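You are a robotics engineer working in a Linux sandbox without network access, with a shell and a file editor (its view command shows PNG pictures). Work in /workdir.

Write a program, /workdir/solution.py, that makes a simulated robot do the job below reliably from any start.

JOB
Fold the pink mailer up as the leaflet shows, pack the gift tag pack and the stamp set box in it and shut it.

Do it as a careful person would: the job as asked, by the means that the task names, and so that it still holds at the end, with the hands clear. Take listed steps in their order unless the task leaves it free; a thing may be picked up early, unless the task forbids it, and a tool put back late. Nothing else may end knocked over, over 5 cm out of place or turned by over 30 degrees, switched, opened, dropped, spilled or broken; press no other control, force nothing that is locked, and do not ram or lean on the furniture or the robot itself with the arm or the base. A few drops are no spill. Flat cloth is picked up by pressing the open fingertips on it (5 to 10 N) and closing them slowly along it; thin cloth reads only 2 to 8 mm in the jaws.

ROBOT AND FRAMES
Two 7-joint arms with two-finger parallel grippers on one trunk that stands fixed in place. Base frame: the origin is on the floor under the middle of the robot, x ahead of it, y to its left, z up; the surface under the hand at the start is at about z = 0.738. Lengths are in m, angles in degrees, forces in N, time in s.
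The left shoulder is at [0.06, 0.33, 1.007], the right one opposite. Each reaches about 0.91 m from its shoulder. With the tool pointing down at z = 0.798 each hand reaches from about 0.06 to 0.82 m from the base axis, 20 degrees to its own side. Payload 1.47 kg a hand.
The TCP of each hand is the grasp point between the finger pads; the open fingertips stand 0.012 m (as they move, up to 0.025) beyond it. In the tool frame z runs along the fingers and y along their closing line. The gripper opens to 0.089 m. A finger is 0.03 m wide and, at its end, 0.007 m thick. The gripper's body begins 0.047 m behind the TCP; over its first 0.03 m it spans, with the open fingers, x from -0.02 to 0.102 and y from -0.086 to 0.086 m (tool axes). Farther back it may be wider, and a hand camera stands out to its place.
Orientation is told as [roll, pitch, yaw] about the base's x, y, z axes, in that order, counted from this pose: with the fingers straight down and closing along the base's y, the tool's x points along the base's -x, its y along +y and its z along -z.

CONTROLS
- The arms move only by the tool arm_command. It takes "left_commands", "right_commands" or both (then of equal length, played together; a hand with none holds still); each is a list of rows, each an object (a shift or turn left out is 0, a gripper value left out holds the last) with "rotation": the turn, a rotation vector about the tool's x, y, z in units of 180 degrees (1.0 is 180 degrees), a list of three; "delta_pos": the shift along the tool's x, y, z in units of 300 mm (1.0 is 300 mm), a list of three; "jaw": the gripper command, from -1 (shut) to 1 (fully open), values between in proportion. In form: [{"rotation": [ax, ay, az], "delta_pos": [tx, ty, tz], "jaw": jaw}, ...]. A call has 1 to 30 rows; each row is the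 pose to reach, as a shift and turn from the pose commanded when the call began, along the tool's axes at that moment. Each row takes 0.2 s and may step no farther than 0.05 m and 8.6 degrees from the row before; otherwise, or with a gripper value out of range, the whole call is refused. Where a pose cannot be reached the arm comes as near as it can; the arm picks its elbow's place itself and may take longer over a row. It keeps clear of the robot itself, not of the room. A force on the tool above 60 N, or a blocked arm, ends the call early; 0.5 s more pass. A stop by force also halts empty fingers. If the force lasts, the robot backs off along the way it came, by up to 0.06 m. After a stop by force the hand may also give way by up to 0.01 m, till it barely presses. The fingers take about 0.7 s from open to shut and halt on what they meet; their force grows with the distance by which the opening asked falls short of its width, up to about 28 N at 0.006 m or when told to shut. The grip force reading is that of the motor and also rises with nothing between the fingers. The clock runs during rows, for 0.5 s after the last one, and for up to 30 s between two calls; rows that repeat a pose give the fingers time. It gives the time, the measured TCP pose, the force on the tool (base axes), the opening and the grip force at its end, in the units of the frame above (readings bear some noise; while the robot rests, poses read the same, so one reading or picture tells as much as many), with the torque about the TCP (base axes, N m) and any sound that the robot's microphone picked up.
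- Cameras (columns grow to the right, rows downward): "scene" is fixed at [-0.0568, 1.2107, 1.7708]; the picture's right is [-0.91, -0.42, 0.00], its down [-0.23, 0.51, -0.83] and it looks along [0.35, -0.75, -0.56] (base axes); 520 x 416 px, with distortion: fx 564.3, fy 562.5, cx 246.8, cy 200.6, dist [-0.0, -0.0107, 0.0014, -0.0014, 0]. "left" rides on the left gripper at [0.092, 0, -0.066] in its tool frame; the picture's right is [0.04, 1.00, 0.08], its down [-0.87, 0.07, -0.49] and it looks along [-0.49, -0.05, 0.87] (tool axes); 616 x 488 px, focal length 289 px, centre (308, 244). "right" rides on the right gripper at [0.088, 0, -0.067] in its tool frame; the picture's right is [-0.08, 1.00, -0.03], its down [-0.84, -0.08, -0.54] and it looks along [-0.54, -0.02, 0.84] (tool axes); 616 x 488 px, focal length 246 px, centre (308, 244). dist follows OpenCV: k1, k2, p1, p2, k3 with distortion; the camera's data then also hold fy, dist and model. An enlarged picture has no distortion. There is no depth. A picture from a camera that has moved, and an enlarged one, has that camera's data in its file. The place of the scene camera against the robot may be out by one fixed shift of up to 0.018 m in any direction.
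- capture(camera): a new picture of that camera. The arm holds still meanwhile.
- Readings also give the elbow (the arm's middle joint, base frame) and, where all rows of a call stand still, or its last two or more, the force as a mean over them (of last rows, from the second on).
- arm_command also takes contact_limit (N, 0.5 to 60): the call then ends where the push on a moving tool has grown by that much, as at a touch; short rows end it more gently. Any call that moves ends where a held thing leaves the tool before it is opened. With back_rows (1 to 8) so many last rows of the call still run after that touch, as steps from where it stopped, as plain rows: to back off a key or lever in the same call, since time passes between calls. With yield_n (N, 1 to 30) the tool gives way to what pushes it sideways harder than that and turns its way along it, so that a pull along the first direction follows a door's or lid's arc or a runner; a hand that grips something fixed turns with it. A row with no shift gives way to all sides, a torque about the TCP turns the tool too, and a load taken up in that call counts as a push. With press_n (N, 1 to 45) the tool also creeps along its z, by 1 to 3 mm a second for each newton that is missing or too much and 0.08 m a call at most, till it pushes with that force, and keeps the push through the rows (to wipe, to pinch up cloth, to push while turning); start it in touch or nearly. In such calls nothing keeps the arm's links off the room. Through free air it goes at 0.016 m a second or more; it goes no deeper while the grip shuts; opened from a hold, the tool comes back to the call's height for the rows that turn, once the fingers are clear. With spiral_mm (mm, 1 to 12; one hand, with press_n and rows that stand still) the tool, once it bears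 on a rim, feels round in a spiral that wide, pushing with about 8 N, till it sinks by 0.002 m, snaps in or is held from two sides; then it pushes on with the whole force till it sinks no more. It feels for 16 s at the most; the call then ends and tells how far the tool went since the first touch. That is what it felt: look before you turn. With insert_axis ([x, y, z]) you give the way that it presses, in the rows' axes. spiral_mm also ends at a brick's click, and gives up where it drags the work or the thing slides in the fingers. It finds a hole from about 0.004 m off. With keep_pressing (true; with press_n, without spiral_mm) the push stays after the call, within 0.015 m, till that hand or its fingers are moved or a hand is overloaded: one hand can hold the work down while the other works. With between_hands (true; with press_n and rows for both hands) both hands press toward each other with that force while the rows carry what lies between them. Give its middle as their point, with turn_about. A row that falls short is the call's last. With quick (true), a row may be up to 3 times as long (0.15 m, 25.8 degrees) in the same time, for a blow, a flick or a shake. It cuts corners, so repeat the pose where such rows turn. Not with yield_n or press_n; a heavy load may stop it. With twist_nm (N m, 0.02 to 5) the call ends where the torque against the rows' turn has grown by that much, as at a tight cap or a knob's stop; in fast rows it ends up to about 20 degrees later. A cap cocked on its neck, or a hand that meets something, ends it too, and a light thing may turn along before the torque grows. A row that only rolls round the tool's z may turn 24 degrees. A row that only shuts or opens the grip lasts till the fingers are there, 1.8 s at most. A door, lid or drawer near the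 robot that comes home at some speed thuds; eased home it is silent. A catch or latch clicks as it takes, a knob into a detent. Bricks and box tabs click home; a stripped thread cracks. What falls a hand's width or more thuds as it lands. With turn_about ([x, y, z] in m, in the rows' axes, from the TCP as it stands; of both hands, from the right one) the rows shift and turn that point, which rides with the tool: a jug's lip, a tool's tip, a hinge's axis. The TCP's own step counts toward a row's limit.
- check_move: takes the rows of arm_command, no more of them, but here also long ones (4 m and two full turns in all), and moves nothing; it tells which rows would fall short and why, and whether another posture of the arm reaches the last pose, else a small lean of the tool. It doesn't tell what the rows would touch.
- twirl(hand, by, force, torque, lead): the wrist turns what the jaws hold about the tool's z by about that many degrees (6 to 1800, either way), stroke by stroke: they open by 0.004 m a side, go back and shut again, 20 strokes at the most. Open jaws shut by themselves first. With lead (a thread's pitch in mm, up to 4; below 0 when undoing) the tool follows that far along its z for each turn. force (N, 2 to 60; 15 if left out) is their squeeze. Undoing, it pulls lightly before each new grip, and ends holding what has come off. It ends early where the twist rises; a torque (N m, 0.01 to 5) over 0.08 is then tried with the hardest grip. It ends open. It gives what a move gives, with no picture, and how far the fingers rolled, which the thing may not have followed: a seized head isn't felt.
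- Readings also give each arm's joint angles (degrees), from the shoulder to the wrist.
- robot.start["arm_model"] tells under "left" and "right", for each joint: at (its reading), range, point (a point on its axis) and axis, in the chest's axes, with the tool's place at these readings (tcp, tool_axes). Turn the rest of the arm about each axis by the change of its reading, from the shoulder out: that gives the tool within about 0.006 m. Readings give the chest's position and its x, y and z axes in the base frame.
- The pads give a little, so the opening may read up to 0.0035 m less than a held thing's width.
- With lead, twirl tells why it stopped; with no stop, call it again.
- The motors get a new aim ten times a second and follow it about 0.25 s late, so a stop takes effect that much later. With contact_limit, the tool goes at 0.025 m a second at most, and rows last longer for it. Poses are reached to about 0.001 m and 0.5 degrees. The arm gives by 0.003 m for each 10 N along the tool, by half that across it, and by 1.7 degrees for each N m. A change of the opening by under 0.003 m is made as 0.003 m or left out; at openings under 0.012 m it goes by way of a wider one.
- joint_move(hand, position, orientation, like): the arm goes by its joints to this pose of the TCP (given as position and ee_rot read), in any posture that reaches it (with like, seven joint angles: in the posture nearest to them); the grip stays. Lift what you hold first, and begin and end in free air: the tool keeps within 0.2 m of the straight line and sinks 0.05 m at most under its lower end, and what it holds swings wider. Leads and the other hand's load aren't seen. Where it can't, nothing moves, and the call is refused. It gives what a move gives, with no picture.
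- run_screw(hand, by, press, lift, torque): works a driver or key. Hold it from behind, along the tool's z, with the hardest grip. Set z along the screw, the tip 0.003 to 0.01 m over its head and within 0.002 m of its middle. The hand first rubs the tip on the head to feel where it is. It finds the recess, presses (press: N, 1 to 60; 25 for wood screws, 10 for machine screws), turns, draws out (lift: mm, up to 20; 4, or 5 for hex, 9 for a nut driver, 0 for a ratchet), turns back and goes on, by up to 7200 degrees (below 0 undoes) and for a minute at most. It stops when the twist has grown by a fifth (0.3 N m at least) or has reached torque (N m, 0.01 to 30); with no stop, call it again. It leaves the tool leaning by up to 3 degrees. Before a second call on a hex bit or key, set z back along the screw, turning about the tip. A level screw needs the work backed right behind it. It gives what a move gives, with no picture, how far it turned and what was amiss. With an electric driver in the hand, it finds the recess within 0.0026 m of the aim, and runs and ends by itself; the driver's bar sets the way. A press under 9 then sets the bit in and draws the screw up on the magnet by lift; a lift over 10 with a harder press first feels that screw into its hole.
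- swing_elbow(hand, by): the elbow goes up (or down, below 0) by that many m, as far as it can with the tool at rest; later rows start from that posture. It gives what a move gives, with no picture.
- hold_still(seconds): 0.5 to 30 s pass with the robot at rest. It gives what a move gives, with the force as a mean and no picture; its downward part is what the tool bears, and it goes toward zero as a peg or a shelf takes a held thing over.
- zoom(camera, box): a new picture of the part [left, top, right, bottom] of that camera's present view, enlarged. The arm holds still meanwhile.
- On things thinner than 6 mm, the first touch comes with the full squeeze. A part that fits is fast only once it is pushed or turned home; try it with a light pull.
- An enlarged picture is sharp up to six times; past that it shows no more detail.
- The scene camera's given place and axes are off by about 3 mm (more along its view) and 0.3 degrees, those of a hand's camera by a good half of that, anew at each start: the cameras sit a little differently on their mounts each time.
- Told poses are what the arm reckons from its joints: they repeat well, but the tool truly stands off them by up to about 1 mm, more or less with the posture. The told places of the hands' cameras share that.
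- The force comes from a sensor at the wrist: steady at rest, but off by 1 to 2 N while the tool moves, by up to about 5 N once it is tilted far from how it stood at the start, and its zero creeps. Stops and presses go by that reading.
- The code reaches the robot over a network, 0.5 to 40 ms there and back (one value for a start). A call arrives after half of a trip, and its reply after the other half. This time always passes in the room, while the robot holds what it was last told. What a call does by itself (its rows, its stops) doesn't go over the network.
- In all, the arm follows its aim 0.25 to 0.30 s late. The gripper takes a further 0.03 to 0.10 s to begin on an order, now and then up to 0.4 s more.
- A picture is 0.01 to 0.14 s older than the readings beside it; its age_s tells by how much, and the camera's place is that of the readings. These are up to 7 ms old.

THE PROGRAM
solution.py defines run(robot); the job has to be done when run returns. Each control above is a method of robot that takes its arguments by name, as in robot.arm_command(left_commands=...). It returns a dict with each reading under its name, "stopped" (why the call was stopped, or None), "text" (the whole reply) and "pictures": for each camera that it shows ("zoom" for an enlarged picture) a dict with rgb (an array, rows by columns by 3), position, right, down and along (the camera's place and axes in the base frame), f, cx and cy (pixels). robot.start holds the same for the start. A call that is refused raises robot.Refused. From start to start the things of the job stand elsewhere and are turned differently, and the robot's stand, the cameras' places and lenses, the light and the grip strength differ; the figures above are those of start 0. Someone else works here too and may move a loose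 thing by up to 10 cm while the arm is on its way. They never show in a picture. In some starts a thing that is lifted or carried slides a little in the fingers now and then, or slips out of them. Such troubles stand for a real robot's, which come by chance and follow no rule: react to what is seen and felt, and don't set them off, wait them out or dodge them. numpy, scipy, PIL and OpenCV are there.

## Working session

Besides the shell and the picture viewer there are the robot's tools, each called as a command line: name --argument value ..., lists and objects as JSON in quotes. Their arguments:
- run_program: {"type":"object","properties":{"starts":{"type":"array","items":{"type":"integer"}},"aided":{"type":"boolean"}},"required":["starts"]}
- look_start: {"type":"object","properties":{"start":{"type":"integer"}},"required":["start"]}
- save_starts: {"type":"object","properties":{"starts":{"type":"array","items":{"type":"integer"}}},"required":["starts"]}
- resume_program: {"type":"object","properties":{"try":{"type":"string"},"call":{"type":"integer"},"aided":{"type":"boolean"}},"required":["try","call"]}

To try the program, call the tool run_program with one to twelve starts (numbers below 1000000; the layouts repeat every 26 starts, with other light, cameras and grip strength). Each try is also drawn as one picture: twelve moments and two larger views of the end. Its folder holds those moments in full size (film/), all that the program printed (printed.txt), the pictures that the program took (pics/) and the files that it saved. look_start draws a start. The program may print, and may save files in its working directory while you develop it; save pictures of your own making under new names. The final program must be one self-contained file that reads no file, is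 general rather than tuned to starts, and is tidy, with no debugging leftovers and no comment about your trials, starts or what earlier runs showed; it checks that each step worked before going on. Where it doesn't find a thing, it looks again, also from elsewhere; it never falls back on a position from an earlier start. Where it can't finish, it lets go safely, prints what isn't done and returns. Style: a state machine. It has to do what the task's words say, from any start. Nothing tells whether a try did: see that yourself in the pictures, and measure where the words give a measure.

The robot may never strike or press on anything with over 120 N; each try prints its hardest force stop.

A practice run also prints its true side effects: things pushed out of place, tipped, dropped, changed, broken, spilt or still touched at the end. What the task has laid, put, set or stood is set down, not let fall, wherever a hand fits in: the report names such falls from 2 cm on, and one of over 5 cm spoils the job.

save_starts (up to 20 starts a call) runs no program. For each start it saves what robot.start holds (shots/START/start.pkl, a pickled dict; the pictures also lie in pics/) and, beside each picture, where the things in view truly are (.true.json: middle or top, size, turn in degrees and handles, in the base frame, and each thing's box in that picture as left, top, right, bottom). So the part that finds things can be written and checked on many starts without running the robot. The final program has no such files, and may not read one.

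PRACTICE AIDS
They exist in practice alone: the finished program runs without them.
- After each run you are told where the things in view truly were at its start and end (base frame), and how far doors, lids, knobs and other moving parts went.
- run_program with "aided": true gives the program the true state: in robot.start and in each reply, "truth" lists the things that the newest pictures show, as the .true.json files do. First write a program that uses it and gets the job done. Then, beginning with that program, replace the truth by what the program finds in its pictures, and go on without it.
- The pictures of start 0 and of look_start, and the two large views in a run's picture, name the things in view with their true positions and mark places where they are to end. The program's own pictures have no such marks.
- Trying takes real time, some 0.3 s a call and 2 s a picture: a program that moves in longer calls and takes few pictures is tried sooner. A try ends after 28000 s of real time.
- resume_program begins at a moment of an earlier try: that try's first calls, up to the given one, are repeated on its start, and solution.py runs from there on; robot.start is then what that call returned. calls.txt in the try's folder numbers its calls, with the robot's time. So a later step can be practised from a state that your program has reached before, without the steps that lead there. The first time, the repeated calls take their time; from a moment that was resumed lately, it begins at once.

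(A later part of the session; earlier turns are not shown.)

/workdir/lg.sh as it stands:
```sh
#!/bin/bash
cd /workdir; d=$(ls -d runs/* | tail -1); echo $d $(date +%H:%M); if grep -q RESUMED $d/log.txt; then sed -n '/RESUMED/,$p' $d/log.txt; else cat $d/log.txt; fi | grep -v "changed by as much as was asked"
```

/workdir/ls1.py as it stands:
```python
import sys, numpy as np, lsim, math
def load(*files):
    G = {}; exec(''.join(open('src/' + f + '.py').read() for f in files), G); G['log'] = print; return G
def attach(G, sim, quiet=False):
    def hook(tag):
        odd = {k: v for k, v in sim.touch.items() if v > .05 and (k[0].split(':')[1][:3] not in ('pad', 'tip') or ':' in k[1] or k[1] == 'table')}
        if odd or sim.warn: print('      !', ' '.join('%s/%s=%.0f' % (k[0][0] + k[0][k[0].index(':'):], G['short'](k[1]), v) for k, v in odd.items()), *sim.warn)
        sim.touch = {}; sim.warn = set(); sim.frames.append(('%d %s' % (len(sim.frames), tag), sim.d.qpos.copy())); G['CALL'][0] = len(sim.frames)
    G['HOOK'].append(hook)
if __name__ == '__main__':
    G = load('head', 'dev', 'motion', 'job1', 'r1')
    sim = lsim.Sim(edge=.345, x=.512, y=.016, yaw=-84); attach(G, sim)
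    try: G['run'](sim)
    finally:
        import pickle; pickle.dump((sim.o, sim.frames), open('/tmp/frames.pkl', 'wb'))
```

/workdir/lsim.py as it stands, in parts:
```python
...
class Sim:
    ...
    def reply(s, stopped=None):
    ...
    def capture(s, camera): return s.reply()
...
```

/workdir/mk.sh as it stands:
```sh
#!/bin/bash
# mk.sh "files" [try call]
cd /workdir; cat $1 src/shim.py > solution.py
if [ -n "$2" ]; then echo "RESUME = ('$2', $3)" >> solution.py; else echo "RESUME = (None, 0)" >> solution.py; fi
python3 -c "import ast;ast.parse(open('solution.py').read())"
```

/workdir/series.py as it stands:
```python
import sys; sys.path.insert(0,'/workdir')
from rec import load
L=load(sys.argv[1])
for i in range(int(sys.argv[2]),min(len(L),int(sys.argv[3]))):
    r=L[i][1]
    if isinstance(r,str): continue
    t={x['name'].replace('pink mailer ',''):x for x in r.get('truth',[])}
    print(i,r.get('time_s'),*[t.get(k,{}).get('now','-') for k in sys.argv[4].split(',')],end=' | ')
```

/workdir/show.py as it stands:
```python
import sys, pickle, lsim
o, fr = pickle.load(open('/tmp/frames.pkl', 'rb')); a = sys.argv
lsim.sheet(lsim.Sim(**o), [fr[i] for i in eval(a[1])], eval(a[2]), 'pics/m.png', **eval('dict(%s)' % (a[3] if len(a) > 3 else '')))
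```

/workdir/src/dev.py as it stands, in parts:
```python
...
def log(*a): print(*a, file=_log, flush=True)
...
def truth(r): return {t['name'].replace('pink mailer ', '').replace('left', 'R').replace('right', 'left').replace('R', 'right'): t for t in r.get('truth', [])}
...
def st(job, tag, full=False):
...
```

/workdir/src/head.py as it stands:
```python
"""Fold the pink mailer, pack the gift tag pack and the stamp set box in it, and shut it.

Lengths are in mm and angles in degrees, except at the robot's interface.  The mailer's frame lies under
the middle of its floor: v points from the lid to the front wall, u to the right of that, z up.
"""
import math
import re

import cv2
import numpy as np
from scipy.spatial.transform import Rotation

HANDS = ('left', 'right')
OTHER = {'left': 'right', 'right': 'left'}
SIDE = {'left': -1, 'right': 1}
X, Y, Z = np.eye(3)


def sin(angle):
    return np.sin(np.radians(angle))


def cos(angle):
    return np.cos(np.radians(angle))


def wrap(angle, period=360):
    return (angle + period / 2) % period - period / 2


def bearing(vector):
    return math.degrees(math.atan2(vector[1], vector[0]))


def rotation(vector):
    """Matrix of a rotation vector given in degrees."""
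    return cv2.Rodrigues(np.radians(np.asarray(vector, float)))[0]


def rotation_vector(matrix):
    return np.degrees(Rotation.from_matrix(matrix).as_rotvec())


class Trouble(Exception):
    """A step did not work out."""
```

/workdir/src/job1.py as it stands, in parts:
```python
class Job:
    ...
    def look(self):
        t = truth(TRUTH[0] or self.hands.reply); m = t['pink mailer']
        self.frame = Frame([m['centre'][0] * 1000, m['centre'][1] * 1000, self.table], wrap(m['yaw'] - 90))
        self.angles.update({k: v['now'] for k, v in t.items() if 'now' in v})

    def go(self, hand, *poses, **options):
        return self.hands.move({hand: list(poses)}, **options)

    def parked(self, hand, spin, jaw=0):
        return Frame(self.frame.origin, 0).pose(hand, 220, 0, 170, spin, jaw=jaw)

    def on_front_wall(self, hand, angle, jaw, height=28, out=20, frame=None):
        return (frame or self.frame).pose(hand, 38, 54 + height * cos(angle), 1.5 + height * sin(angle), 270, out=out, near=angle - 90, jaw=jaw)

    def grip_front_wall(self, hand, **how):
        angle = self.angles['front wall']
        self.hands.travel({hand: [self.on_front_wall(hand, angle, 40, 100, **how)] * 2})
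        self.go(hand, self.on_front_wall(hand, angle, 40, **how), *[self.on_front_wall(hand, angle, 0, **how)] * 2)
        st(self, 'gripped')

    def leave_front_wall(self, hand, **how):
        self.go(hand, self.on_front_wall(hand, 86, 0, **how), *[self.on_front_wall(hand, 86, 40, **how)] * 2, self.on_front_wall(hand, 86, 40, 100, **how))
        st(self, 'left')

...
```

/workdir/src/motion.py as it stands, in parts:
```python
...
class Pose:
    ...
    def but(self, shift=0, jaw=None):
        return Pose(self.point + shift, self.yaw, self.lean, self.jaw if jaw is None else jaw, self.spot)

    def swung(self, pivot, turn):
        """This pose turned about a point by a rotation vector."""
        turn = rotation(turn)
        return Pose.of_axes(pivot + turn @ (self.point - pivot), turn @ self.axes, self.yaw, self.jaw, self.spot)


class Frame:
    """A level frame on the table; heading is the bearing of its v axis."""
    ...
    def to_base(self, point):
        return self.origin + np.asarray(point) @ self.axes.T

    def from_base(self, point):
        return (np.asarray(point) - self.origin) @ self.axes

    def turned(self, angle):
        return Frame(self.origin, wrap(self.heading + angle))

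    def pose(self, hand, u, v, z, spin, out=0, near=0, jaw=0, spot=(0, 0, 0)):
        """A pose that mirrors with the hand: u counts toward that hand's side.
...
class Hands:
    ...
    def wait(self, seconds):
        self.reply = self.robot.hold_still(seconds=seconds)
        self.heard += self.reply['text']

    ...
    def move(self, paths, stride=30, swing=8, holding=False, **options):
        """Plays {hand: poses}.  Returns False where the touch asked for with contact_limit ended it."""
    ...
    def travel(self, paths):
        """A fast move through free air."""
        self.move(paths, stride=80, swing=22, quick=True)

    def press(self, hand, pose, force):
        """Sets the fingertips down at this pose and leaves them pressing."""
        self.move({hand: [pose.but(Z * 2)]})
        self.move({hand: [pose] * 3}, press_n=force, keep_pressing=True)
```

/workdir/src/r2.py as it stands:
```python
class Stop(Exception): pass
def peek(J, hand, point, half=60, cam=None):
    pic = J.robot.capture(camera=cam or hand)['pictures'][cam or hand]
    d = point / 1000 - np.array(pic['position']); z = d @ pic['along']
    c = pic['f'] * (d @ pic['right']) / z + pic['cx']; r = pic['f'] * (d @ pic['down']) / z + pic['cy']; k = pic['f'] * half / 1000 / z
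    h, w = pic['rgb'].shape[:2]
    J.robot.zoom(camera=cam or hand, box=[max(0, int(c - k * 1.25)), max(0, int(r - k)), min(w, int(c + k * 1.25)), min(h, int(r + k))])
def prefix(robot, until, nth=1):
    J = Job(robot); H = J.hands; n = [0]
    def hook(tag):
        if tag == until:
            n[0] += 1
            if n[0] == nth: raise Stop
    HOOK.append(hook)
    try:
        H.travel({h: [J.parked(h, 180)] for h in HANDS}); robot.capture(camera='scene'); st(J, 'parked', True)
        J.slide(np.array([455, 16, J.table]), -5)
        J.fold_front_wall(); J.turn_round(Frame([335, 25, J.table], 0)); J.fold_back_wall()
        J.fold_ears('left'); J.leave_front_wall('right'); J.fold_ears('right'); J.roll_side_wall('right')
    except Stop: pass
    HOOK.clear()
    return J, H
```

```bash
cd /workdir
cat > src/x.py <<'E'
def run(robot):
    J, H = prefix(robot, 'ears done', 2); pusher = 'right'; holder = 'left'; self = J
    tip = lambda u, v, z=24: self.frame.pose(pusher, u, v, z, 180, out=55)
    self.go(pusher, tip(160, -115, 125), tip(112, -115, 125), tip(112, -58, 125)); st(self, 'lid pushed', True)
    self.hands.wait(1)
    self.go(pusher, tip(112, -80, 125), tip(170, -80, 125)); st(self, 'lid free')
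    self.look()
    tip = lambda u, z, out=45, jaw=0, v=4: J.frame.pose(pusher, u, v, z, 180, out=out, near=-5, jaw=jaw, spot=(0, 0, 1))
    arc = lambda a, r=106, **k: tip(88.3 + r * cos(a), 1.5 + r * sin(a), **k)
    self.hands.move({holder: [self.on_front_wall(holder, 88, 0).swung(self.frame.to_base([SIDE[holder] * 89, 0, 0]), self.frame.axes[:, 1] * SIDE[holder] * 9)], pusher: [tip(238, 50), tip(238, 9)]}); st(self, 'lifted')
    self.go(pusher, tip(196, 9)); st(self, 'under')
    self.hands.move({holder: [self.on_front_wall(holder, 89, 0)], pusher: [arc(12), arc(20)]}); st(self, 'lowered')
    self.go(pusher, arc(32), arc(45), arc(60, 100), arc(75, 98, out=42, jaw=25), arc(88, 96, out=40, jaw=50)); st(self, 'upright')
    self.go(pusher, tip(74, 94, 36, 54), tip(60, 82, 30, 54), tip(52, 66, 24, 54)); st(self, 'level')
    self.go(pusher, tip(50, 53, 16, 50), tip(52, 41, 9, 41), stride=10); st(self, 'down')
    self.go(pusher, tip(56, 34, 4, 35), stride=8); st(self, 'd')
    self.go(pusher, tip(61, 29, 0, 30), stride=8); st(self, 'nearly')
    self.go(pusher, tip(67, 28, 0, 23)); st(self, 'e')
    self.go(pusher, tip(73, 29, 0, 17)); st(self, 'f')
    self.go(pusher, tip(79, 29, 0, 11)); st(self, 'g')
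    self.go(pusher, tip(79, 23, 0, 11)); st(self, 'h')
    self.go(pusher, *[tip(85, 23, 0, 0)] * 2); st(self, 'pinched', True)
    J.go(pusher, *[tip(70, 30, 0, 30)] * 2, tip(70, 85, 0, 30)); st(J, 'side done', True)
E
./mk.sh "src/head.py src/dev.py src/motion.py src/job1.py src/r2.py src/x.py" 020_start7 66
```

```text
(no output)
```

resume_program --try "020_start7" --call 66 --aided true

```text
start 7: the program ran to its end; ended at 149 s after 17 calls; force stops 0; side effects: swap box front is still touched; swap box left inner is still touched; picture: runs/023_start7/film.png
truly, at the start (base frame, m): pink mailer middle [0.512, 0.016, 0.751], turned -84.0 degrees; gift tag pack middle [0.59, 0.325, 0.758], turned 155.0 degrees; pink mailer inside top [0.516, 0.016, 0.752], turned -84.0 degrees; stamp set box middle [0.516, -0.27, 0.757], turned 103.0 degrees; pink mailer right front ear middle [0.441, -0.101, 0.751], turned to -0.0 degrees (shut 90.0, open 0.0); pink mailer right inner wall middle [0.531, -0.169, 0.751], turned to 0.0 degrees (shut 90.0, open 0.0); pink mailer right wall top middle [0.528, -0.136, 0.751], turned to 0.0 degrees (shut 90.0, open 0.0); pink mailer left front ear middle [0.418, 0.115, 0.751], turned to -0.0 degrees (shut 90.0, open 0.0); pink mailer left wall top middle [0.497, 0.168, 0.751], turned to 0.0 degrees (shut 90.0, open 0.0); pink mailer left inner wall middle [0.493, 0.201, 0.751], turned to 0.0 degrees (shut 90.0, open 0.0); pink mailer right outer wall middle [0.524, -0.103, 0.751], turned to -0.0 degrees (shut 90.0, open 0.0); pink mailer left outer wall middle [0.5, 0.134, 0.751], turned to -0.0 degrees (shut 90.0, open 0.0); pink mailer left back ear middle [0.584, 0.132, 0.751], turned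 to 0.0 degrees (shut 90.0, open 0.0); pink mailer front wall middle [0.428, 0.007, 0.751], turned to 0.0 degrees (shut 90.0, open 0.0); pink mailer right back ear middle [0.606, -0.084, 0.751], turned to 0.0 degrees (shut 90.0, open 0.0); pink mailer back wall middle [0.596, 0.024, 0.751], turned to -0.0 degrees (shut 90.0, open 0.0)
truly, at the end (base frame, m): pink mailer middle [0.499, 0.021, 0.751], turned 90.0 degrees; gift tag pack middle [0.59, 0.325, 0.758], turned 155.0 degrees; pink mailer inside top [0.495, 0.021, 0.752], turned 90.0 degrees; stamp set box middle [0.516, -0.27, 0.757], turned 103.0 degrees; pink mailer left inner wall middle [0.499, -0.073, 0.819], turned to 42.9 degrees (shut 90.0, open 0.0); pink mailer front wall middle [0.553, 0.021, 0.781], turned to 88.9 degrees (shut 90.0, open 0.0); pink mailer right front ear middle [0.53, 0.108, 0.78], turned to 84.3 degrees (shut 90.0, open 0.0); pink mailer left wall top middle [0.499, -0.102, 0.803], turned to 58.8 degrees (shut 90.0, open 0.0); pink mailer left lid wing middle [0.438, -0.078, 0.864], turned to 1.3 degrees (shut 90.0, open 0.0); pink mailer left front ear middle [0.53, -0.066, 0.78], turned to 85.9 degrees (shut 90.0, open 0.0); pink mailer left outer wall middle [0.499, -0.085, 0.776], turned to 53.9 degrees (shut 90.0, open 0.0); pink mailer left back ear middle [0.466, -0.067, 0.782], turned to 83.8 degrees (shut 90.0, open 0.0); pink mailer right back ear middle [0.466, 0.109, 0.782], turned to 82.6 degrees (shut 90.0, open 0.0); pink mailer right outer wall middle [0.499, 0.14, 0.751], turned to 0.7 degrees (shut 90.0, open 0.0); pink mailer lid middle [0.438, 0.021, 0.864], turned to 1.1 degrees (shut 90.0, open 0.0); pink mailer back wall middle [0.443, 0.021, 0.781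], turned to 85.9 degrees (shut 90.0, open 0.0)
truly, parts that move: pink mailer right front ear turns from 90 (shut) to 0 (open) degrees: -0 at the start, -52.2 to 151.9 on the way, 84.3 at the end; pink mailer right inner wall turns from 90 (shut) to 0 (open) degrees: 0 at the start, 0 to 0 on the way, -0 at the end; pink mailer right wall top turns from 90 (shut) to 0 (open) degrees: 0 at the start, 0 to 0.3 on the way, 0.3 at the end; pink mailer left front ear turns from 90 (shut) to 0 (open) degrees: -0 at the start, -52.2 to 151.7 on the way, 85.9 at the end; pink mailer left wall top turns from 90 (shut) to 0 (open) degrees: 0 at the start, -0.4 to 98.4 on the way, 58.8 at the end; pink mailer left inner wall turns from 90 (shut) to 0 (open) degrees: 0 at the start, 0 to 76.6 on the way, 42.9 at the end; pink mailer right outer wall turns from 90 (shut) to 0 (open) degrees: -0 at the start, -0 to 8.6 on the way, 0.7 at the end; pink mailer left outer wall turns from 90 (shut) to 0 (open) degrees: -0 at the start, -0 to 90.4 on the way, 53.9 at the end
```

```bash
cd /workdir && ./lg.sh
```

```text
runs/023_start7 04:57
=== RESUMED
#66 127s ears done M(499 21 751) 0 t0 rfe=84
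#67 130s lid pushed M(500 21 751) 0 t0 bw=93 fw=88 lbe=83 lfe=84 llw=0 low=0 lwt=0 lid=3 rbe=81 rfe=84 rlw=5 tf=1
#69 132s lid free R:F(1 1 0)e(1 -0 0) M(499 20 751) 0 t0 bw=91 lid=1 rlw=1
#70 134s lifted M(498 21 764) 0 t9 low=9
#71 135s under M(498 22 764) 0 t9
#72 136s lowered R:F(1 1 -1)e(-0 1 -0) M(499 21 751) 0 t0 bw=89 low=1 riw=7 row=23 rwt=8
#73 138s upright R:F(2 1 0)e(-0 0 -0) M(498 21 751) 0 t0 bw=85 rbe=89 rfe=89 riw=6 row=87 rwt=6
#74 139s level L:F(-2 0 -1)e(-0 -0 0) R:F(2 0 2)e(0 1 1) M(498 21 751) 0 t0 riw=11 row=90 rwt=76
#75 140s down R:F(0 -0 2)e(-1 -0 -0) M(499 20 751) 0 t0 riw=28 rwt=98
#76 141s d L:F(1 1 -1)e(1 0 0) R:F(-0 -0 2)e(-0 0 0) M(499 20 751) 0 t0 riw=40
#77 142s nearly L:F(1 -0 1)e(0 0 -0) M(499 20 751) 0 t0 riw=53
#78 143s e R:F(-1 -0 2)e(0 0 -1) M(499 20 751) 0 t0 riw=60
#79 144s f L:F(3 -0 0)e(2 -1 0) R:F(-3 1 0)e(0 -1 -1) R:w20.8 M(498 19 751) 0 t0 riw=68 rwt=94
#80 146s g L:F(3 0 0)e(2 -0 0) R:F(-3 -0 0)e(-2 -1 0) R:w19.9 M(498 18 752) 0 t1 riw=73 row=89 rwt=90
#81 146s h L:F(4 2 -1)e(2 -0 -0) R:F(-4 -3 8)e(-2 1 5) R:w19.6 M(499 18 751) 0 t0
#82 147s pinched L:F(5 3 -2)e(2 0 -0) R:F(-3 -4 10)e(-2 1 5) R:w19.2 M(499 18 751) 0 t0 bw=86 fw=89 lbe=83 lfe=84 low=1 lid=1 rbe=89 rfe=89 riw=77 rlw=1 row=89 rwt=88
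#83 149s side done R:F(1 -0 -1)e(2 1 -1) M(499 21 751) 0 t0 bw=86 fw=89 lbe=83 lfe=84 low=1 lid=1 rbe=84 rfe=86 riw=43 rlw=1 row=54 rwt=59
real time 41
```

```bash
cd /workdir && python3 - <<'E'
s=open('src/x.py').read()
i=s.index("    self.go(pusher, tip(61, 29, 0, 30)")
open('src/xp.py','w').write(s[:i])
E
cat > src/x.py <<'E'
    self.go(pusher, tip(48, 27, -3, 45), tip(55.6, 20, -8, 40.4), stride=8); st(self, 'nearly')
    self.go(pusher, tip(63.4, 16, -8, 32.5)); st(self, 'e')
    self.go(pusher, tip(69, 16.7, -8, 27)); st(self, 'f')
    self.go(pusher, tip(74, 17.4, -8, 21.5)); st(self, 'f2')
    self.go(pusher, tip(79.5, 18.2, -8, 16)); st(self, 'g')
    self.go(pusher, tip(79.5, 14, -8, 16)); st(self, 'h')
    self.go(pusher, *[tip(82, 14, -8, 12)] * 2); st(self, 'i')
    self.go(pusher, *[tip(85, 14, 0, 0)] * 2); st(self, 'pinched', True)
    J.go(pusher, *[tip(70, 16, 0, 30)] * 2, tip(70, 85, 0, 30)); st(J, 'side done', True)
E
./mk.sh "src/head.py src/dev.py src/motion.py src/job1.py src/r2.py src/xp.py src/x.py" 023_start7 76
```

```text
(no output)
```

resume_program --try "023_start7" --call 76 --aided true

```text
start 7: the program ran to its end; ended at 153 s after 9 calls; force stops 0; side effects: swap box front is still touched; picture: runs/024_start7/film.png
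truly, at the start (base frame, m): pink mailer middle [0.512, 0.016, 0.751], turned -84.0 degrees; gift tag pack middle [0.59, 0.325, 0.758], turned 155.0 degrees; pink mailer inside top [0.516, 0.016, 0.752], turned -84.0 degrees; stamp set box middle [0.516, -0.27, 0.757], turned 103.0 degrees; pink mailer right front ear middle [0.441, -0.101, 0.751], turned to -0.0 degrees (shut 90.0, open 0.0); pink mailer right inner wall middle [0.531, -0.169, 0.751], turned to 0.0 degrees (shut 90.0, open 0.0); pink mailer right wall top middle [0.528, -0.136, 0.751], turned to 0.0 degrees (shut 90.0, open 0.0); pink mailer left front ear middle [0.418, 0.115, 0.751], turned to -0.0 degrees (shut 90.0, open 0.0); pink mailer left wall top middle [0.497, 0.168, 0.751], turned to 0.0 degrees (shut 90.0, open 0.0); pink mailer left inner wall middle [0.493, 0.201, 0.751], turned to 0.0 degrees (shut 90.0, open 0.0); pink mailer right outer wall middle [0.524, -0.103, 0.751], turned to -0.0 degrees (shut 90.0, open 0.0); pink mailer left outer wall middle [0.5, 0.134, 0.751], turned to -0.0 degrees (shut 90.0, open 0.0); pink mailer left back ear middle [0.584, 0.132, 0.751], turned to 0.0 degrees (shut 90.0, open 0.0); pink mailer front wall middle [0.428, 0.007, 0.751], turned to 0.0 degrees (shut 90.0, open 0.0); pink mailer right back ear middle [0.606, -0.084, 0.751], turned to 0.0 degrees (shut 90.0, open 0.0); pink mailer back wall middle [0.596, 0.024, 0.751], turned to -0.0 degrees (shut 90.0, open 0.0)
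truly, at the end (base frame, m): pink mailer middle [0.499, 0.02, 0.751], turned 90.0 degrees; gift tag pack middle [0.59, 0.325, 0.758], turned 155.0 degrees; pink mailer inside top [0.495, 0.02, 0.752], turned 90.0 degrees; stamp set box middle [0.516, -0.27, 0.757], turned 103.0 degrees; pink mailer left wall top middle [0.499, -0.065, 0.813], turned to 80.0 degrees (shut 90.0, open 0.0); pink mailer front wall middle [0.553, 0.02, 0.781], turned to 89.1 degrees (shut 90.0, open 0.0); pink mailer right front ear middle [0.53, 0.108, 0.78], turned to 84.3 degrees (shut 90.0, open 0.0); pink mailer left lid wing middle [0.442, -0.079, 0.865], turned to 1.3 degrees (shut 90.0, open 0.0); pink mailer left inner wall middle [0.499, -0.061, 0.783], turned to 99.2 degrees (shut 90.0, open 0.0); pink mailer left outer wall middle [0.499, -0.068, 0.782], turned to 89.6 degrees (shut 90.0, open 0.0); pink mailer left front ear middle [0.529, -0.065, 0.78], turned to 89.5 degrees (shut 90.0, open 0.0); pink mailer left back ear middle [0.467, -0.065, 0.781], turned to 89.5 degrees (shut 90.0, open 0.0); pink mailer right back ear middle [0.467, 0.108, 0.781], turned to 82.6 degrees (shut 90.0, open 0.0); pink mailer right outer wall middle [0.499, 0.139, 0.751], turned to 0.7 degrees (shut 90.0, open 0.0); pink mailer lid middle [0.442, 0.02, 0.864], turned to 1.1 degrees (shut 90.0, open 0.0); pink mailer back wall middle [0.444, 0.02, 0.782], turned to 87.8 degrees (shut 90.0, open 0.0)
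truly, parts that move: pink mailer right front ear turns from 90 (shut) to 0 (open) degrees: -0 at the start, -0 to 84.4 on the way, 84.3 at the end; pink mailer right inner wall turns from 90 (shut) to 0 (open) degrees: 0 at the start, 0 to 0.1 on the way, 0.1 at the end; pink mailer right wall top turns from 90 (shut) to 0 (open) degrees: 0 at the start, 0 to 0.3 on the way, 0.3 at the end; pink mailer left front ear turns from 90 (shut) to 0 (open) degrees: -0 at the start, -0 to 90.1 on the way, 89.5 at the end; pink mailer left wall top turns from 90 (shut) to 0 (open) degrees: 0 at the start, -0.3 to 98.7 on the way, 80 at the end; pink mailer left inner wall turns from 90 (shut) to 0 (open) degrees: 0 at the start, 0 to 107.9 on the way, 99.2 at the end; pink mailer right outer wall turns from 90 (shut) to 0 (open) degrees: -0 at the start, -0 to 8.6 on the way, 0.7 at the end; pink mailer left outer wall turns from 90 (shut) to 0 (open) degrees: -0 at the start, -0 to 90.4 on the way, 89.6 at the end
```

```bash
cd /workdir && ./lg.sh
```

```text
runs/024_start7 04:59
=== RESUMED
#76 141s d L:F(1 1 -1)e(1 0 0) R:F(-0 -0 2)e(-0 0 0) M(499 20 751) 0 t0 riw=40
#77 143s nearly L:F(2 -0 0)e(1 -0 -0) R:F(-2 0 0)e(1 0 -0) M(499 20 751) 0 t0 riw=51
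#78 144s e M(499 20 751) 0 t0 riw=60
#79 145s f R:F(0 -1 2)e(-0 -0 0) M(499 20 751) 0 t0 riw=90 rwt=78
#80 146s f2 L:F(2 0 1)e(1 -0 0) R:F(-2 -0 -0)e(0 -1 -1) M(499 19 751) 0 t0 riw=95 rwt=76
#81 148s g L:F(1 0 1)e(0 0 0) R:F(-1 -1 -2)e(0 -0 -1) M(499 20 752) 0 t0 riw=108 rwt=72
#82 148s h R:F(-1 -1 2)e(0 0 1) M(499 20 751) 0 t0 riw=102 rwt=78
#83 149s i R:F(-1 -2 5)e(-0 1 1) M(499 20 751) 0 t0 riw=100 rwt=80 heard: click, click
#84 151s pinched L:F(0 2 -0)e(0 0 -0) R:F(-1 -1 5)e(0 1 2) R:w9.6 M(500 20 751) 0 t0 bw=87 fw=89 lbe=83 lfe=84 low=1 lwt=0 lid=1 rbe=90 rfe=90 riw=100 rlw=1 row=90 rwt=80
#85 153s side done M(499 20 751) 0 t0 bw=88 fw=89 lbe=83 lfe=84 low=1 lwt=0 lid=1 rbe=90 rfe=90 riw=99 rlw=1 row=90 rwt=80
real time 22
```

```bash
cd /workdir
cat > src/job2.py <<'E'

class Job(Job):
    def raise_back_wall(self, pusher):
        tip = lambda u, v: self.frame.pose(pusher, u, v, 125, 180, out=55)
        self.go(pusher, tip(160, -115), tip(112, -115), tip(112, -58), tip(112, -58), tip(112, -58), tip(112, -80), tip(170, -80)); st(self, 'lid pushed')

    def roll2(self, pusher):
        holder = OTHER[pusher]
        self.look()
        tip = lambda u, z, out=45, jaw=0, v=4: self.frame.pose(pusher, u, v, z, 180, out=out, near=-5, jaw=jaw, spot=(0, 0, 1))
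        arc = lambda a, r=106, **k: tip(88.3 + r * cos(a), 1.5 + r * sin(a), **k)
        self.hands.move({holder: [self.on_front_wall(holder, 88, 0).swung(self.frame.to_base([SIDE[holder] * 89, 0, 0]), self.frame.axes[:, 1] * SIDE[holder] * 9)], pusher: [tip(238, 50), tip(238, 9)]}); st(self, 'lifted')
        self.go(pusher, tip(196, 9))
        self.hands.move({holder: [self.on_front_wall(holder, 89, 0)], pusher: [arc(12), arc(20)]}); st(self, 'lowered')
        self.go(pusher, arc(32), arc(45), arc(60, 100), arc(75, 98, out=42, jaw=25), arc(88, 96, out=40, jaw=50), tip(74, 94, 36, 54), tip(60, 82, 30, 54), tip(52, 66, 24, 54)); st(self, 'level')
        self.go(pusher, tip(50, 53, 16, 50), tip(48, 40, 7, 46), tip(48, 27, -3, 45), tip(55.6, 20, -8, 40.4), tip(63.4, 16, -8, 32.5), stride=8); st(self, 'down')
        self.go(pusher, tip(79.5, 18.2, -8, 16), tip(79.5, 18.2, -8, 16), stride=2.5); st(self, 'g')
        self.go(pusher, tip(79.5, 14, -8, 16), *[tip(82, 13, -8, 12)] * 2); st(self, 'i')
        self.go(pusher, *[tip(70, 16, 0, 30)] * 2, tip(70, 80, 0, 30), tip(85, 80, 0, 0)); st(self, 'side done')
        self.hands.press(pusher, tip(85, 66, 0, 0), 15); st(self, 'pressed')
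        self.go(pusher, tip(85, 100, 0, 0))

    def pack(self, hand, name, u=31):
        self.hands.travel({h: [self.parked(h, 180, 80)] for h in HANDS})
        self.robot.capture(camera='scene'); self.look()
        t = truth(self.robot.start)[name]; size = np.array(t['size']) * (1000 if t['size'][0] < 1 else 1); log(t)
        long = t['yaw'] + (90 if size[1] > size[0] else 0)
        width, length = sorted(size[:2])
        item = Frame([t['centre'][0] * 1000, t['centre'][1] * 1000, self.table], wrap(long, 180))
        at = lambda z, jaw: item.pose(hand, 0, 0, z, 180, near=-5, jaw=jaw)
        self.hands.travel({hand: [at(80, 80)] * 2})
        self.go(hand, at(13, 80), *[at(6, width - 4)] * 3); st(self, 'gripped')
        put = lambda z, jaw: self.frame.pose(hand, width / 2 + 4.5, length / 2 - 49, z, 180, out=-4, near=-5, jaw=jaw)
        self.go(hand, at(100, width - 4), put(100, width - 4).but(self.frame.axes[:, 1] * 15), put(85, width - 4), put(11, width - 4)); st(self, 'down')
        self.go(hand, *[put(11, width + 4)] * 3, put(110, width + 4)); st(self, 'packed')
        log(self.frame.from_base(np.array(truth(self.hands.reply).get(name, t)['centre']) * 1000))

    def fold_tuck(self, pusher, most=115):
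        self.look()
        def on_tuck(angle, u=42, jaw=0):
            return self.frame.pose(pusher, u, -60 + 30 * sin(angle), 166.5 + 30 * cos(angle), 90 + angle, out=90, jaw=jaw)
        self.hands.travel({pusher: [on_tuck(0, 170, 70)] * 2})
        self.go(pusher, on_tuck(0, jaw=70), *[on_tuck(0)] * 3); st(self, 'tuck gripped')
        self.go(pusher, *map(on_tuck, np.linspace(0, most, 12))); st(self, 'tuck folded')
        self.go(pusher, *map(on_tuck, np.linspace(most, most * .55, 5)), *[on_tuck(most * .55, jaw=40)] * 2, on_tuck(most * .55, 150, 40)); st(self, 'tuck free')

    def fold_wing(self, pusher):
        tip = lambda u, v, jaw=0: self.frame.pose(pusher, u, v - 56, 118, 90, out=90, jaw=jaw, spot=(0, 0, -1))
        self.hands.travel({pusher: [tip(160, -40)]})
        self.go(pusher, tip(112, -40), tip(112, -5), tip(107, 14, 25), tip(95, 28, 50), tip(77, 34, 60)); st(self, 'wing up')
        self.go(pusher, tip(55, 27, 50), tip(45, 18, 30), *[tip(45, 11, 13)] * 2); st(self, 'wing pinched')
        self.hands.wait(3)
        self.go(pusher, tip(50, 25, 45), tip(75, 30, 50), tip(120, 30, 50)); st(self, 'wing done')

    def shut(self, pusher):
        holder = OTHER[pusher]
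        self.look()
        stop = lambda u, v, z: self.frame.turned(-SIDE[holder] * 15)
        def behind(u, v, z):
            return Frame(self.frame.to_base([SIDE[holder] * u, v, 0]), self.frame.heading - SIDE[holder] * 15).pose(holder, 0, 0, z, 180, out=55, spot=(15.5, 0, 0))
        self.hands.travel({holder: [behind(150, -90, 120), behind(120, -90, 60)]})
        self.go(holder, behind(0, -80, 35), behind(0, -57, 35)); st(self, 'behind')
        def cage(lid, tuck, jaw, near=0, lift=0, d=32):
            a = lid + tuck
            v = -54 + 104.6 * sin(lid) + d * sin(a) - 1.5 * cos(a)
            z = 62.3 + 104.6 * cos(lid) + d * cos(a) + 1.5 * sin(a)
            return self.frame.pose(pusher, 0, v, z + lift, 270, near=near, jaw=jaw, spot=(0, 0, 1))
        self.hands.travel({pusher: [self.parked(pusher, 200).but(Z * 60), cage(0, 60, 60, lift=40)]})
        self.go(pusher, cage(0, 60, 60), cage(8, 85, 60), cage(15, 100, 60), stride=15); st(self, 'caged')
        self.go(pusher, cage(30, 108, 60), cage(45, 112, 65), stride=15); st(self, 'half')
        self.go(pusher, cage(57, 112, 75), stride=15); st(self, 'over')
        self.go(pusher, cage(68, 108, 85, near=5), stride=10); st(self, 'entered')
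        self.go(pusher, cage(76, 102, 85, near=0, d=22), stride=10); st(self, 'in')
        top = lambda v, z, jaw: self.frame.pose(pusher, 0, v, z, 270, jaw=jaw, spot=(0, 0, -1))
        self.go(pusher, top(0, 66, 60), top(35, 64, 40), stride=10); st(self, 'down')
        self.hands.press(pusher, top(35, 64, 40), 8); st(self, 'pressed', True)
        self.hands.wait(5)
        self.go(pusher, top(35, 140, 40)); st(self, 'shut', True)
E
cat > src/r3.py <<'E'
def rest(J):
    H = J.hands
    J.pack('left', 'gift tag pack'); J.pack('right', 'stamp set box')
    H.travel({'right': [J.parked('right', 150)], 'left': [J.parked('left', 270, 40)]})
    J.look(); J.grip_front_wall('left'); J.fold_tuck('right'); J.fold_wing('right'); J.leave_front_wall('left')
    H.travel({'left': [J.parked('left', 150)], 'right': [J.parked('right', 270, 40)]})
    J.grip_front_wall('right'); J.fold_wing('left'); J.leave_front_wall('right')
    J.shut('left')
E
cat > ls2.py <<'E'
from ls1 import *
import mujoco, pickle
def boxed(sim, **more):
    for i, n in enumerate(sim.names):
        a = more.get(n.replace(' ', '_'), 0 if ('lid' in n or 'tuck' in n) else 89)
        sim.d.qpos[sim.qa[i]] = math.radians(a)
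        if a: sim.amax[i] = a / .58 + 9; sim.k[i] = .58
    sim.locked = {'left': 1, 'right': 1}; mujoco.mj_forward(sim.m, sim.d); sim.wait(.3); sim.start = sim.reply()
if __name__ == '__main__':
    G = load('head', 'dev', 'motion', 'job1', 'job2', 'r3')
    sim = lsim.Sim(edge=.345, x=.5, y=.02, yaw=90, items=[('gift tag pack', .59, .325, 155, (.054, .095, .017), '1 .6 .2'), ('stamp set box', .516, -.27, 103, (.05, .086, .017), '.1 .6 .6')]); attach(G, sim); boxed(sim)
    try: G['rest'](G['Job'](sim))
    finally: pickle.dump((sim.o, sim.frames), open('/tmp/frames.pkl', 'wb'))
E
python3 ls2.py
```

```text
{'name': 'gift tag pack', 'centre': [0.59, 0.325, 0.7535], 'yaw': 155.0, 'tilt': 0, 'size': (0.054, 0.095, 0.017)}
#0 6s gripped L:F(1 -0 3)e(0 -0 1) L:w53.9 M(500 20 746) 0 t0 bw=89 fw=89 lbe=90 lfe=90 liw=90 low=90 lwt=90 rbe=90 rfe=90 riw=90 row=90 rwt=90
#1 10s down L:F(-0 -0 2)e(-0 -0 1) L:w53.9 M(500 20 746) 0 t0
#2 12s packed M(500 20 746) 0 t0
[-31.3  -1.2  11.7]
{'name': 'stamp set box', 'centre': [0.516, -0.27, 0.7535], 'yaw': 103.0, 'tilt': 0, 'size': (0.05, 0.086, 0.017)}
#3 16s gripped R:F(0 -1 2)e(0 -0 1) R:w49.9 M(500 20 746) 0 t0
#4 20s down R:F(0 -0 8)e(0 -0 3) R:w49.9 M(500 20 746) 0 t0
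      ! r:ribb/gtp=18
#5 22s packed M(500 20 746) 0 t0
      ! r:ribb/gtp=15
[29.5 -5.7 11.7]
#6 26s gripped L:F(-0 0 2)e(-0 0 1) M(500 20 746) 0 t0
#7 31s tuck gripped L:F(-2 0 1)e(-0 0 1) R:F(3 -5 0)e(0 0 -0) M(500 20 747) -0 t0
#8 36s tuck folded L:F(1 -5 1)e(0 -2 1) R:F(-0 5 6)e(0 2 3) M(498 20 746) -1 t0 bw=81 lid=19 rlw=-26 tf=104
      ! r:body/llw=7
#9 39s tuck free L:F(-1 0 1)e(-0 0 0) M(500 20 746) -0 t0 bw=88 lid=7 rlw=0 tf=55
      ! r:body/llw=7
#10 43s wing up L:F(-3 0 1)e(-1 0 0) R:F(3 -0 -1)e(1 -0 -0) M(500 21 747) -0 t0 bw=91 rlw=88
      ! r:riba/llw=4 l:body/tf=2
#11 44s wing pinched L:F(-5 1 1)e(-2 0 0) R:F(6 -1 1)e(1 -0 1) M(500 23 747) -1 t0 bw=88 lid=3 rlw=160
#12 49s wing done M(500 21 746) -0 t0 bw=82 lid=7 rlw=89
#13 50s left M(500 21 746) -0 t0 fw=87
#14 56s gripped R:F(0 0 2)e(0 0 1) M(500 21 746) 0 t0 bw=84 fw=89
#15 60s wing up L:F(-3 0 -0)e(-1 0 -0) R:F(3 -0 2)e(1 -0 1) M(500 19 747) 0 t0 bw=91 llw=89
      ! l:ribb/rlw=3 r:body/llw=2
#16 61s wing pinched L:F(-6 -1 1)e(-1 -0 1) R:F(5 1 2)e(2 0 1) M(500 18 747) 1 t0 bw=88 llw=160 lid=3
#17 66s wing done M(500 20 746) 0 t0 bw=82 llw=90 lid=7
#18 68s left M(500 20 746) 0 t0 fw=87
#19 71s behind L:F(-2 1 0)e(0 0 0) R:F(2 -1 0)e(1 -0 0) M(508 52 746) -12 t0 bw=87 fw=89 llw=94
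      ! r:riba/llw=1 r:body/llw=3
#20 76s caged L:F(2 2 7)e(1 1 2) M(506 56 746) -12 t0 bw=91 llw=90 lid=21 tf=92
      ! r:body/llw=3
#21 77s half L:F(1 7 6)e(0 2 2) R:F(-1 -7 1)e(-0 -2 0) M(501 61 746) -7 t0 lid=52 tf=103
#22 78s over L:F(1 11 12)e(0 4 4) R:F(-1 -11 0)e(-0 -4 0) M(501 62 746) -7 t0 bw=89 fw=82 lid=65 tf=89
#23 79s entered L:F(-1 9 21)e(-0 3 7) R:F(0 -9 0)e(0 -3 0) M(500 62 746) -6 t0 bw=91 fw=91 lid=72 tf=91
#24 80s in L:F(0 6 10)e(0 2 3) R:F(0 -7 0)e(0 -2 0) M(500 62 746) -6 t0 lid=75 tf=89
#25 82s down L:F(0 -3 8)e(0 -1 3) M(518 62 746) 1 t0 lid=86 tf=49
#26 83s pressed L:F(0 -2 8)e(0 0 0) M(518 62 746) 2 t0 bw=91 fw=91 lbe=90 lfe=90 liw=90 llw=90 low=90 lwt=90 lid=86 rbe=90 rfe=90 riw=90 rlw=89 row=90 rwt=90 tf=49
#27 90s shut M(518 62 746) 2 t0 bw=91 fw=91 lbe=90 lfe=90 liw=90 llw=90 low=90 lwt=90 lid=53 rbe=90 rfe=90 riw=90 rlw=89 row=90 rwt=90 tf=57
```

```bash
cd /workdir && python3 show.py "[4,7,8,10,11,19]" "[(0,10),(60,35)]" "cols=6,span=.42,at=(0,0,.12),n=300"
```

```text
(no output)
```

View /workdir/pics/m.png

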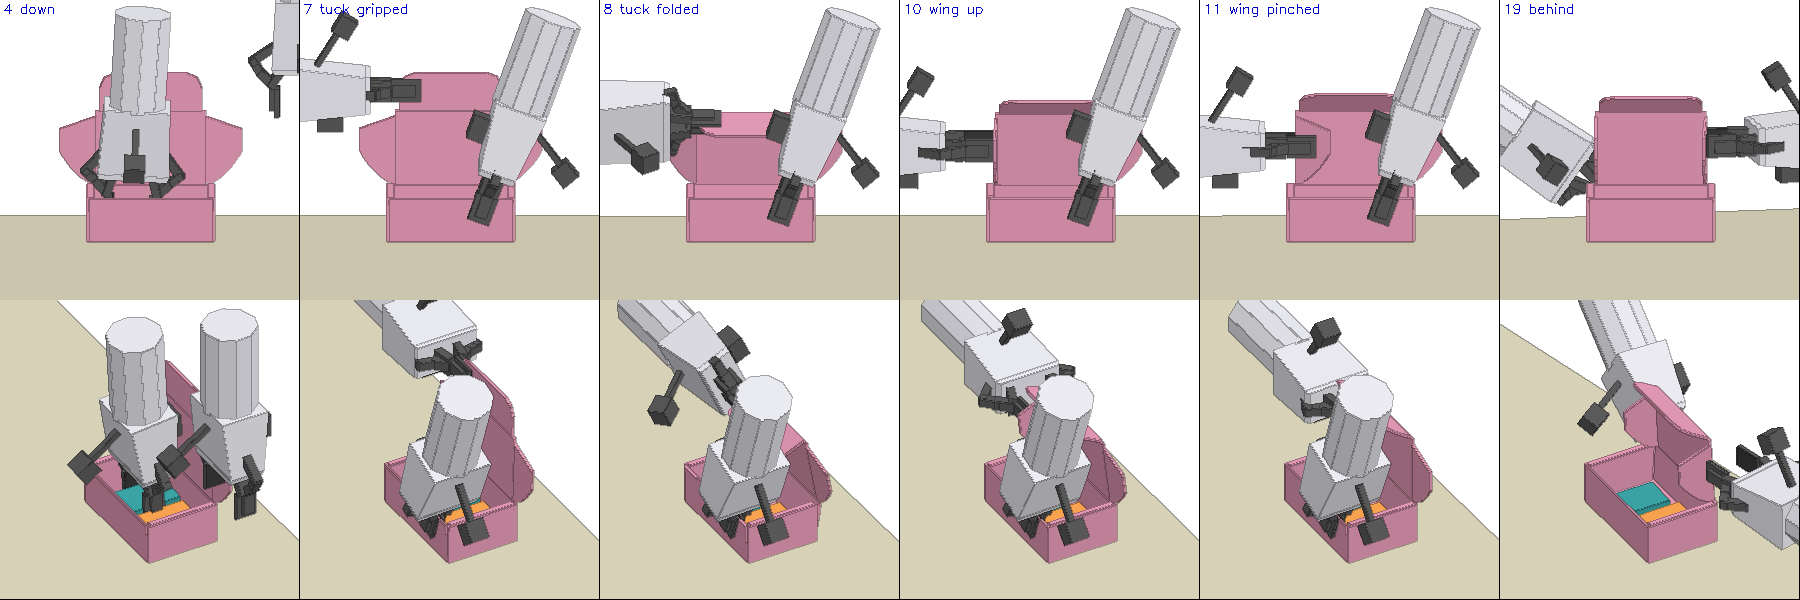

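```bash
cd /workdir && python3 - <<'E'
s=open('src/job2.py').read()
s=s.replace("""            return self.frame.pose(pusher, u, -60 + 30 * sin(angle), 166.5 + 30 * cos(angle), 90 + angle, out=90, jaw=jaw)""",
"""            return self.frame.pose(pusher, u, -58, 178 + u * .36, 90, out=70, jaw=jaw).swung(self.frame.to_base([0, -58, 166.5]), self.frame.axes[:, 0] * -angle)""")
s=s.replace("u=42, jaw=0","u=44, jaw=0")
s=s.replace("[behind(150, -90, 120), behind(120, -90, 60)]","[self.parked(holder, 200), behind(190, -90, 120), behind(120, -90, 60)], pusher: [self.parked(pusher, 150)]")
s=s.replace("at(13, 80), *[at(6, width - 4)] * 3","at(15, 80), *[at(8, width - 4)] * 3").replace("put(11,","put(13,")
open('src/job2.py','w').write(s)
E
python3 ls2.py | tail -n +4; python3 show.py "range(20,28)" "[(90,5),(30,35)]" "cols=8,span=.36,at=(0,0,.12),n=240"
```

```text
#2 12s packed M(500 20 746) 0 t0
[-31.5  -1.2  11.7]
{'name': 'stamp set box', 'centre': [0.516, -0.27, 0.7535], 'yaw': 103.0, 'tilt': 0, 'size': (0.05, 0.086, 0.017)}
#3 16s gripped R:F(0 -1 2)e(0 -0 1) R:w49.9 M(500 20 746) 0 t0
#4 20s down R:F(0 -0 3)e(0 -0 1) R:w49.9 M(500 20 746) 0 t0
      ! r:ribb/gtp=5
#5 22s packed M(500 20 746) 0 t0
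      ! r:ribb/gtp=7
[29.6 -5.7 11.7]
#6 26s gripped L:F(-0 0 2)e(-0 0 1) M(500 20 746) 0 t0
#7 31s tuck gripped M(500 20 746) 0 t0
#8 36s tuck folded L:F(0 -1 1)e(0 -0 0) R:F(1 1 6)e(0 0 1) M(499 20 746) -0 t0 bw=87 lid=3 tf=114
#9 39s tuck free M(500 20 746) -0 t0 lid=0 tf=61
#10 43s wing up L:F(-3 1 1)e(-1 0 0) R:F(3 -1 -0)e(1 -0 -0) M(500 21 748) -0 t1 bw=91 lid=1 rlw=88
      ! r:riba/llw=3 l:body/tf=1
#11 44s wing pinched L:F(-5 -0 1)e(-2 -0 0) R:F(5 -0 1)e(1 0 0) M(499 22 747) -1 t0 bw=89 rlw=160
#12 49s wing done M(500 20 746) 0 t0 bw=87 rlw=90
#13 51s left M(500 20 746) 0 t0 fw=87
#14 56s gripped R:F(0 0 2)e(0 0 1) M(500 20 746) 0 t0 fw=89
#15 60s wing up L:F(-3 -1 -0)e(-1 -0 -0) R:F(3 1 2)e(1 0 1) M(500 19 747) 0 t1 bw=91 llw=88
      ! l:ribb/rlw=3 r:body/llw=2
#16 61s wing pinched L:F(-5 -0 1)e(-1 0 0) R:F(4 -0 2)e(2 -0 1) M(499 18 747) 1 t0 bw=89 llw=160
#17 66s wing done M(500 20 746) 0 t0 bw=87 llw=90
#18 68s left M(500 20 746) 0 t0 fw=87
#19 72s behind M(500 20 746) 0 t0 bw=89
      ! r:body/lid=0
#20 76s caged L:F(0 1 4)e(-0 0 1) M(500 20 746) 0 t0 bw=91 lid=13 tf=99
      ! r:body/lid=0
#21 77s half L:F(0 3 3)e(-0 1 -0) M(498 20 746) 0 t0 lid=42 tf=109
#22 78s over L:F(0 3 3)e(0 1 -0) R:F(0 -2 0)e(0 -1 0) M(498 20 746) -0 t0 lid=53
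#23 79s entered L:F(0 1 28)e(-0 -0 8) R:F(0 -3 0)e(0 -1 0) M(497 20 746) -0 t0 lid=60 tf=105
#24 80s in L:F(0 -4 16)e(-0 -2 4) M(498 20 746) -0 t0 lid=64
#25 82s down L:F(-0 -7 22)e(-0 -3 6) M(520 20 746) -0 t0 lid=83 tf=95
#26 84s pressed L:F(-0 -3 8)e(0 0 0) M(521 20 746) -0 t0 bw=91 fw=86 lbe=90 lfe=90 liw=90 llw=90 low=90 lwt=90 lid=82 rbe=90 rfe=90 riw=90 rlw=90 row=90 rwt=90 tf=95
#27 90s shut M(521 20 746) 0 t0 bw=91 fw=83 lbe=90 lfe=90 liw=90 llw=90 low=90 lwt=90 lid=50 rbe=90 rfe=90 riw=90 rlw=90 row=90 rwt=90 tf=68
```

View /workdir/pics/m.png

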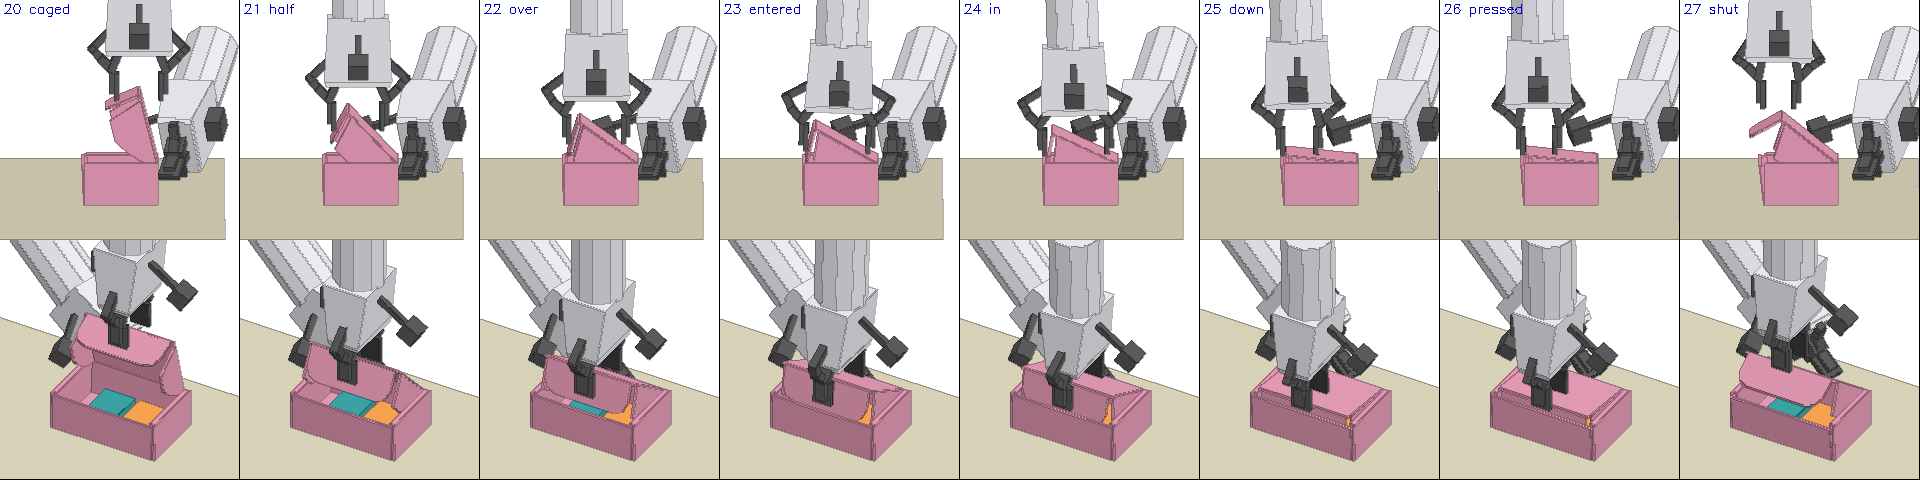

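```bash
cd /workdir && python3 - <<'E'
s=open('src/job2.py').read()
i=s.index("        self.go(pusher, cage(30, 108, 60)")
s=s[:i]+"""        self.go(pusher, cage(30, 112, 60), cage(45, 119, 60, -5), stride=15); st(self, 'half')
        self.go(pusher, cage(58, 120, 60, -10), stride=15); st(self, 'over')
        self.go(pusher, cage(68, 114, 60, -10), stride=10); st(self, 'entered')
        top = lambda v, z, jaw=75: self.frame.pose(pusher, 0, v, z, 270, near=10, jaw=jaw, spot=(0, 0, -1))
        self.go(pusher, top(-14, 73), stride=10); st(self, 'in')
        self.go(pusher, top(-12, 65), stride=10); st(self, 'down')
        self.hands.press(pusher, top(-12, 63), 10); st(self, 'pressed', True)
        self.hands.wait(8); st(self, 'held')
        self.go(pusher, top(-12, 70)); st(self, 'up')
        self.go(pusher, top(-12, 80)); st(self, 'up')
        self.go(pusher, top(-12, 140)); st(self, 'shut', True)
        self.hands.wait(8); st(self, 'later')
"""
open('src/job2.py','w').write(s)
E
python3 ls2.py | tail -n 14
cat src/xp.py src/x.py > src/xp2.py
cat > src/x.py <<'E'
    self.go(pusher, tip(85, 80, 0, 0))
    self.hands.press(pusher, tip(85, 66, 0, 0), 15); st(self, 'pressed')
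    self.go(pusher, tip(85, 100, 0, 0)); st(self, 'up')
    J.leave_front_wall('left')
    H.travel({'left': [J.parked('left', 180)], 'right': [J.parked('right', 270, 40)]})
    J.look(); J.grip_front_wall('right'); J.roll2('left'); J.leave_front_wall('right')
    rest(J)
E
./mk.sh "src/head.py src/dev.py src/motion.py src/job1.py src/job2.py src/r2.py src/r3.py src/xp2.py src/x.py" 024_start7 85
```

```text
      ! r:body/lid=0
#20 76s caged L:F(0 1 4)e(-0 0 1) M(500 20 746) 0 t0 bw=91 lid=13 tf=99
      ! r:body/lid=0
#21 77s half L:F(0 4 4)e(0 1 -0) R:F(0 -2 0)e(0 -1 0) M(498 20 746) -0 t0 lid=42 tf=114
#22 78s over L:F(0 4 3)e(0 1 -0) R:F(-0 -3 0)e(0 -1 0) M(497 20 746) -0 t0 lid=55
#23 79s entered L:F(0 3 7)e(0 0 1) R:F(-0 -3 0)e(0 -1 0) M(497 20 746) -0 t0 lid=64 tf=110
#24 80s in L:F(0 -2 5)e(-0 -1 0) M(505 20 746) 0 t0 fw=81 lid=72 tf=97
#25 81s down L:F(0 -2 5)e(-0 -1 0) M(505 20 746) 0 t0 lid=87 tf=91
#26 82s pressed L:F(0 -1 10)e(0 0 0) M(505 20 746) 0 t0 bw=91 fw=82 lbe=90 lfe=90 liw=90 llw=90 low=90 lwt=90 lid=92 rbe=90 rfe=90 riw=90 rlw=90 row=90 rwt=90 tf=88
#27 90s held L:F(0 0 10)e(-0 0 0) M(505 20 746) 0 t0
#28 91s up M(505 20 746) 0 t0 lid=82 tf=94
#29 92s up M(506 20 746) 0 t0 bw=89 lid=68
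#30 93s shut M(506 20 746) 0 t0 bw=89 fw=83 lbe=90 lfe=90 liw=90 llw=90 low=90 lwt=90 lid=57 rbe=90 rfe=90 riw=90 rlw=90 row=90 rwt=90 tf=66
#31 101s later M(506 20 746) 0 t0
```

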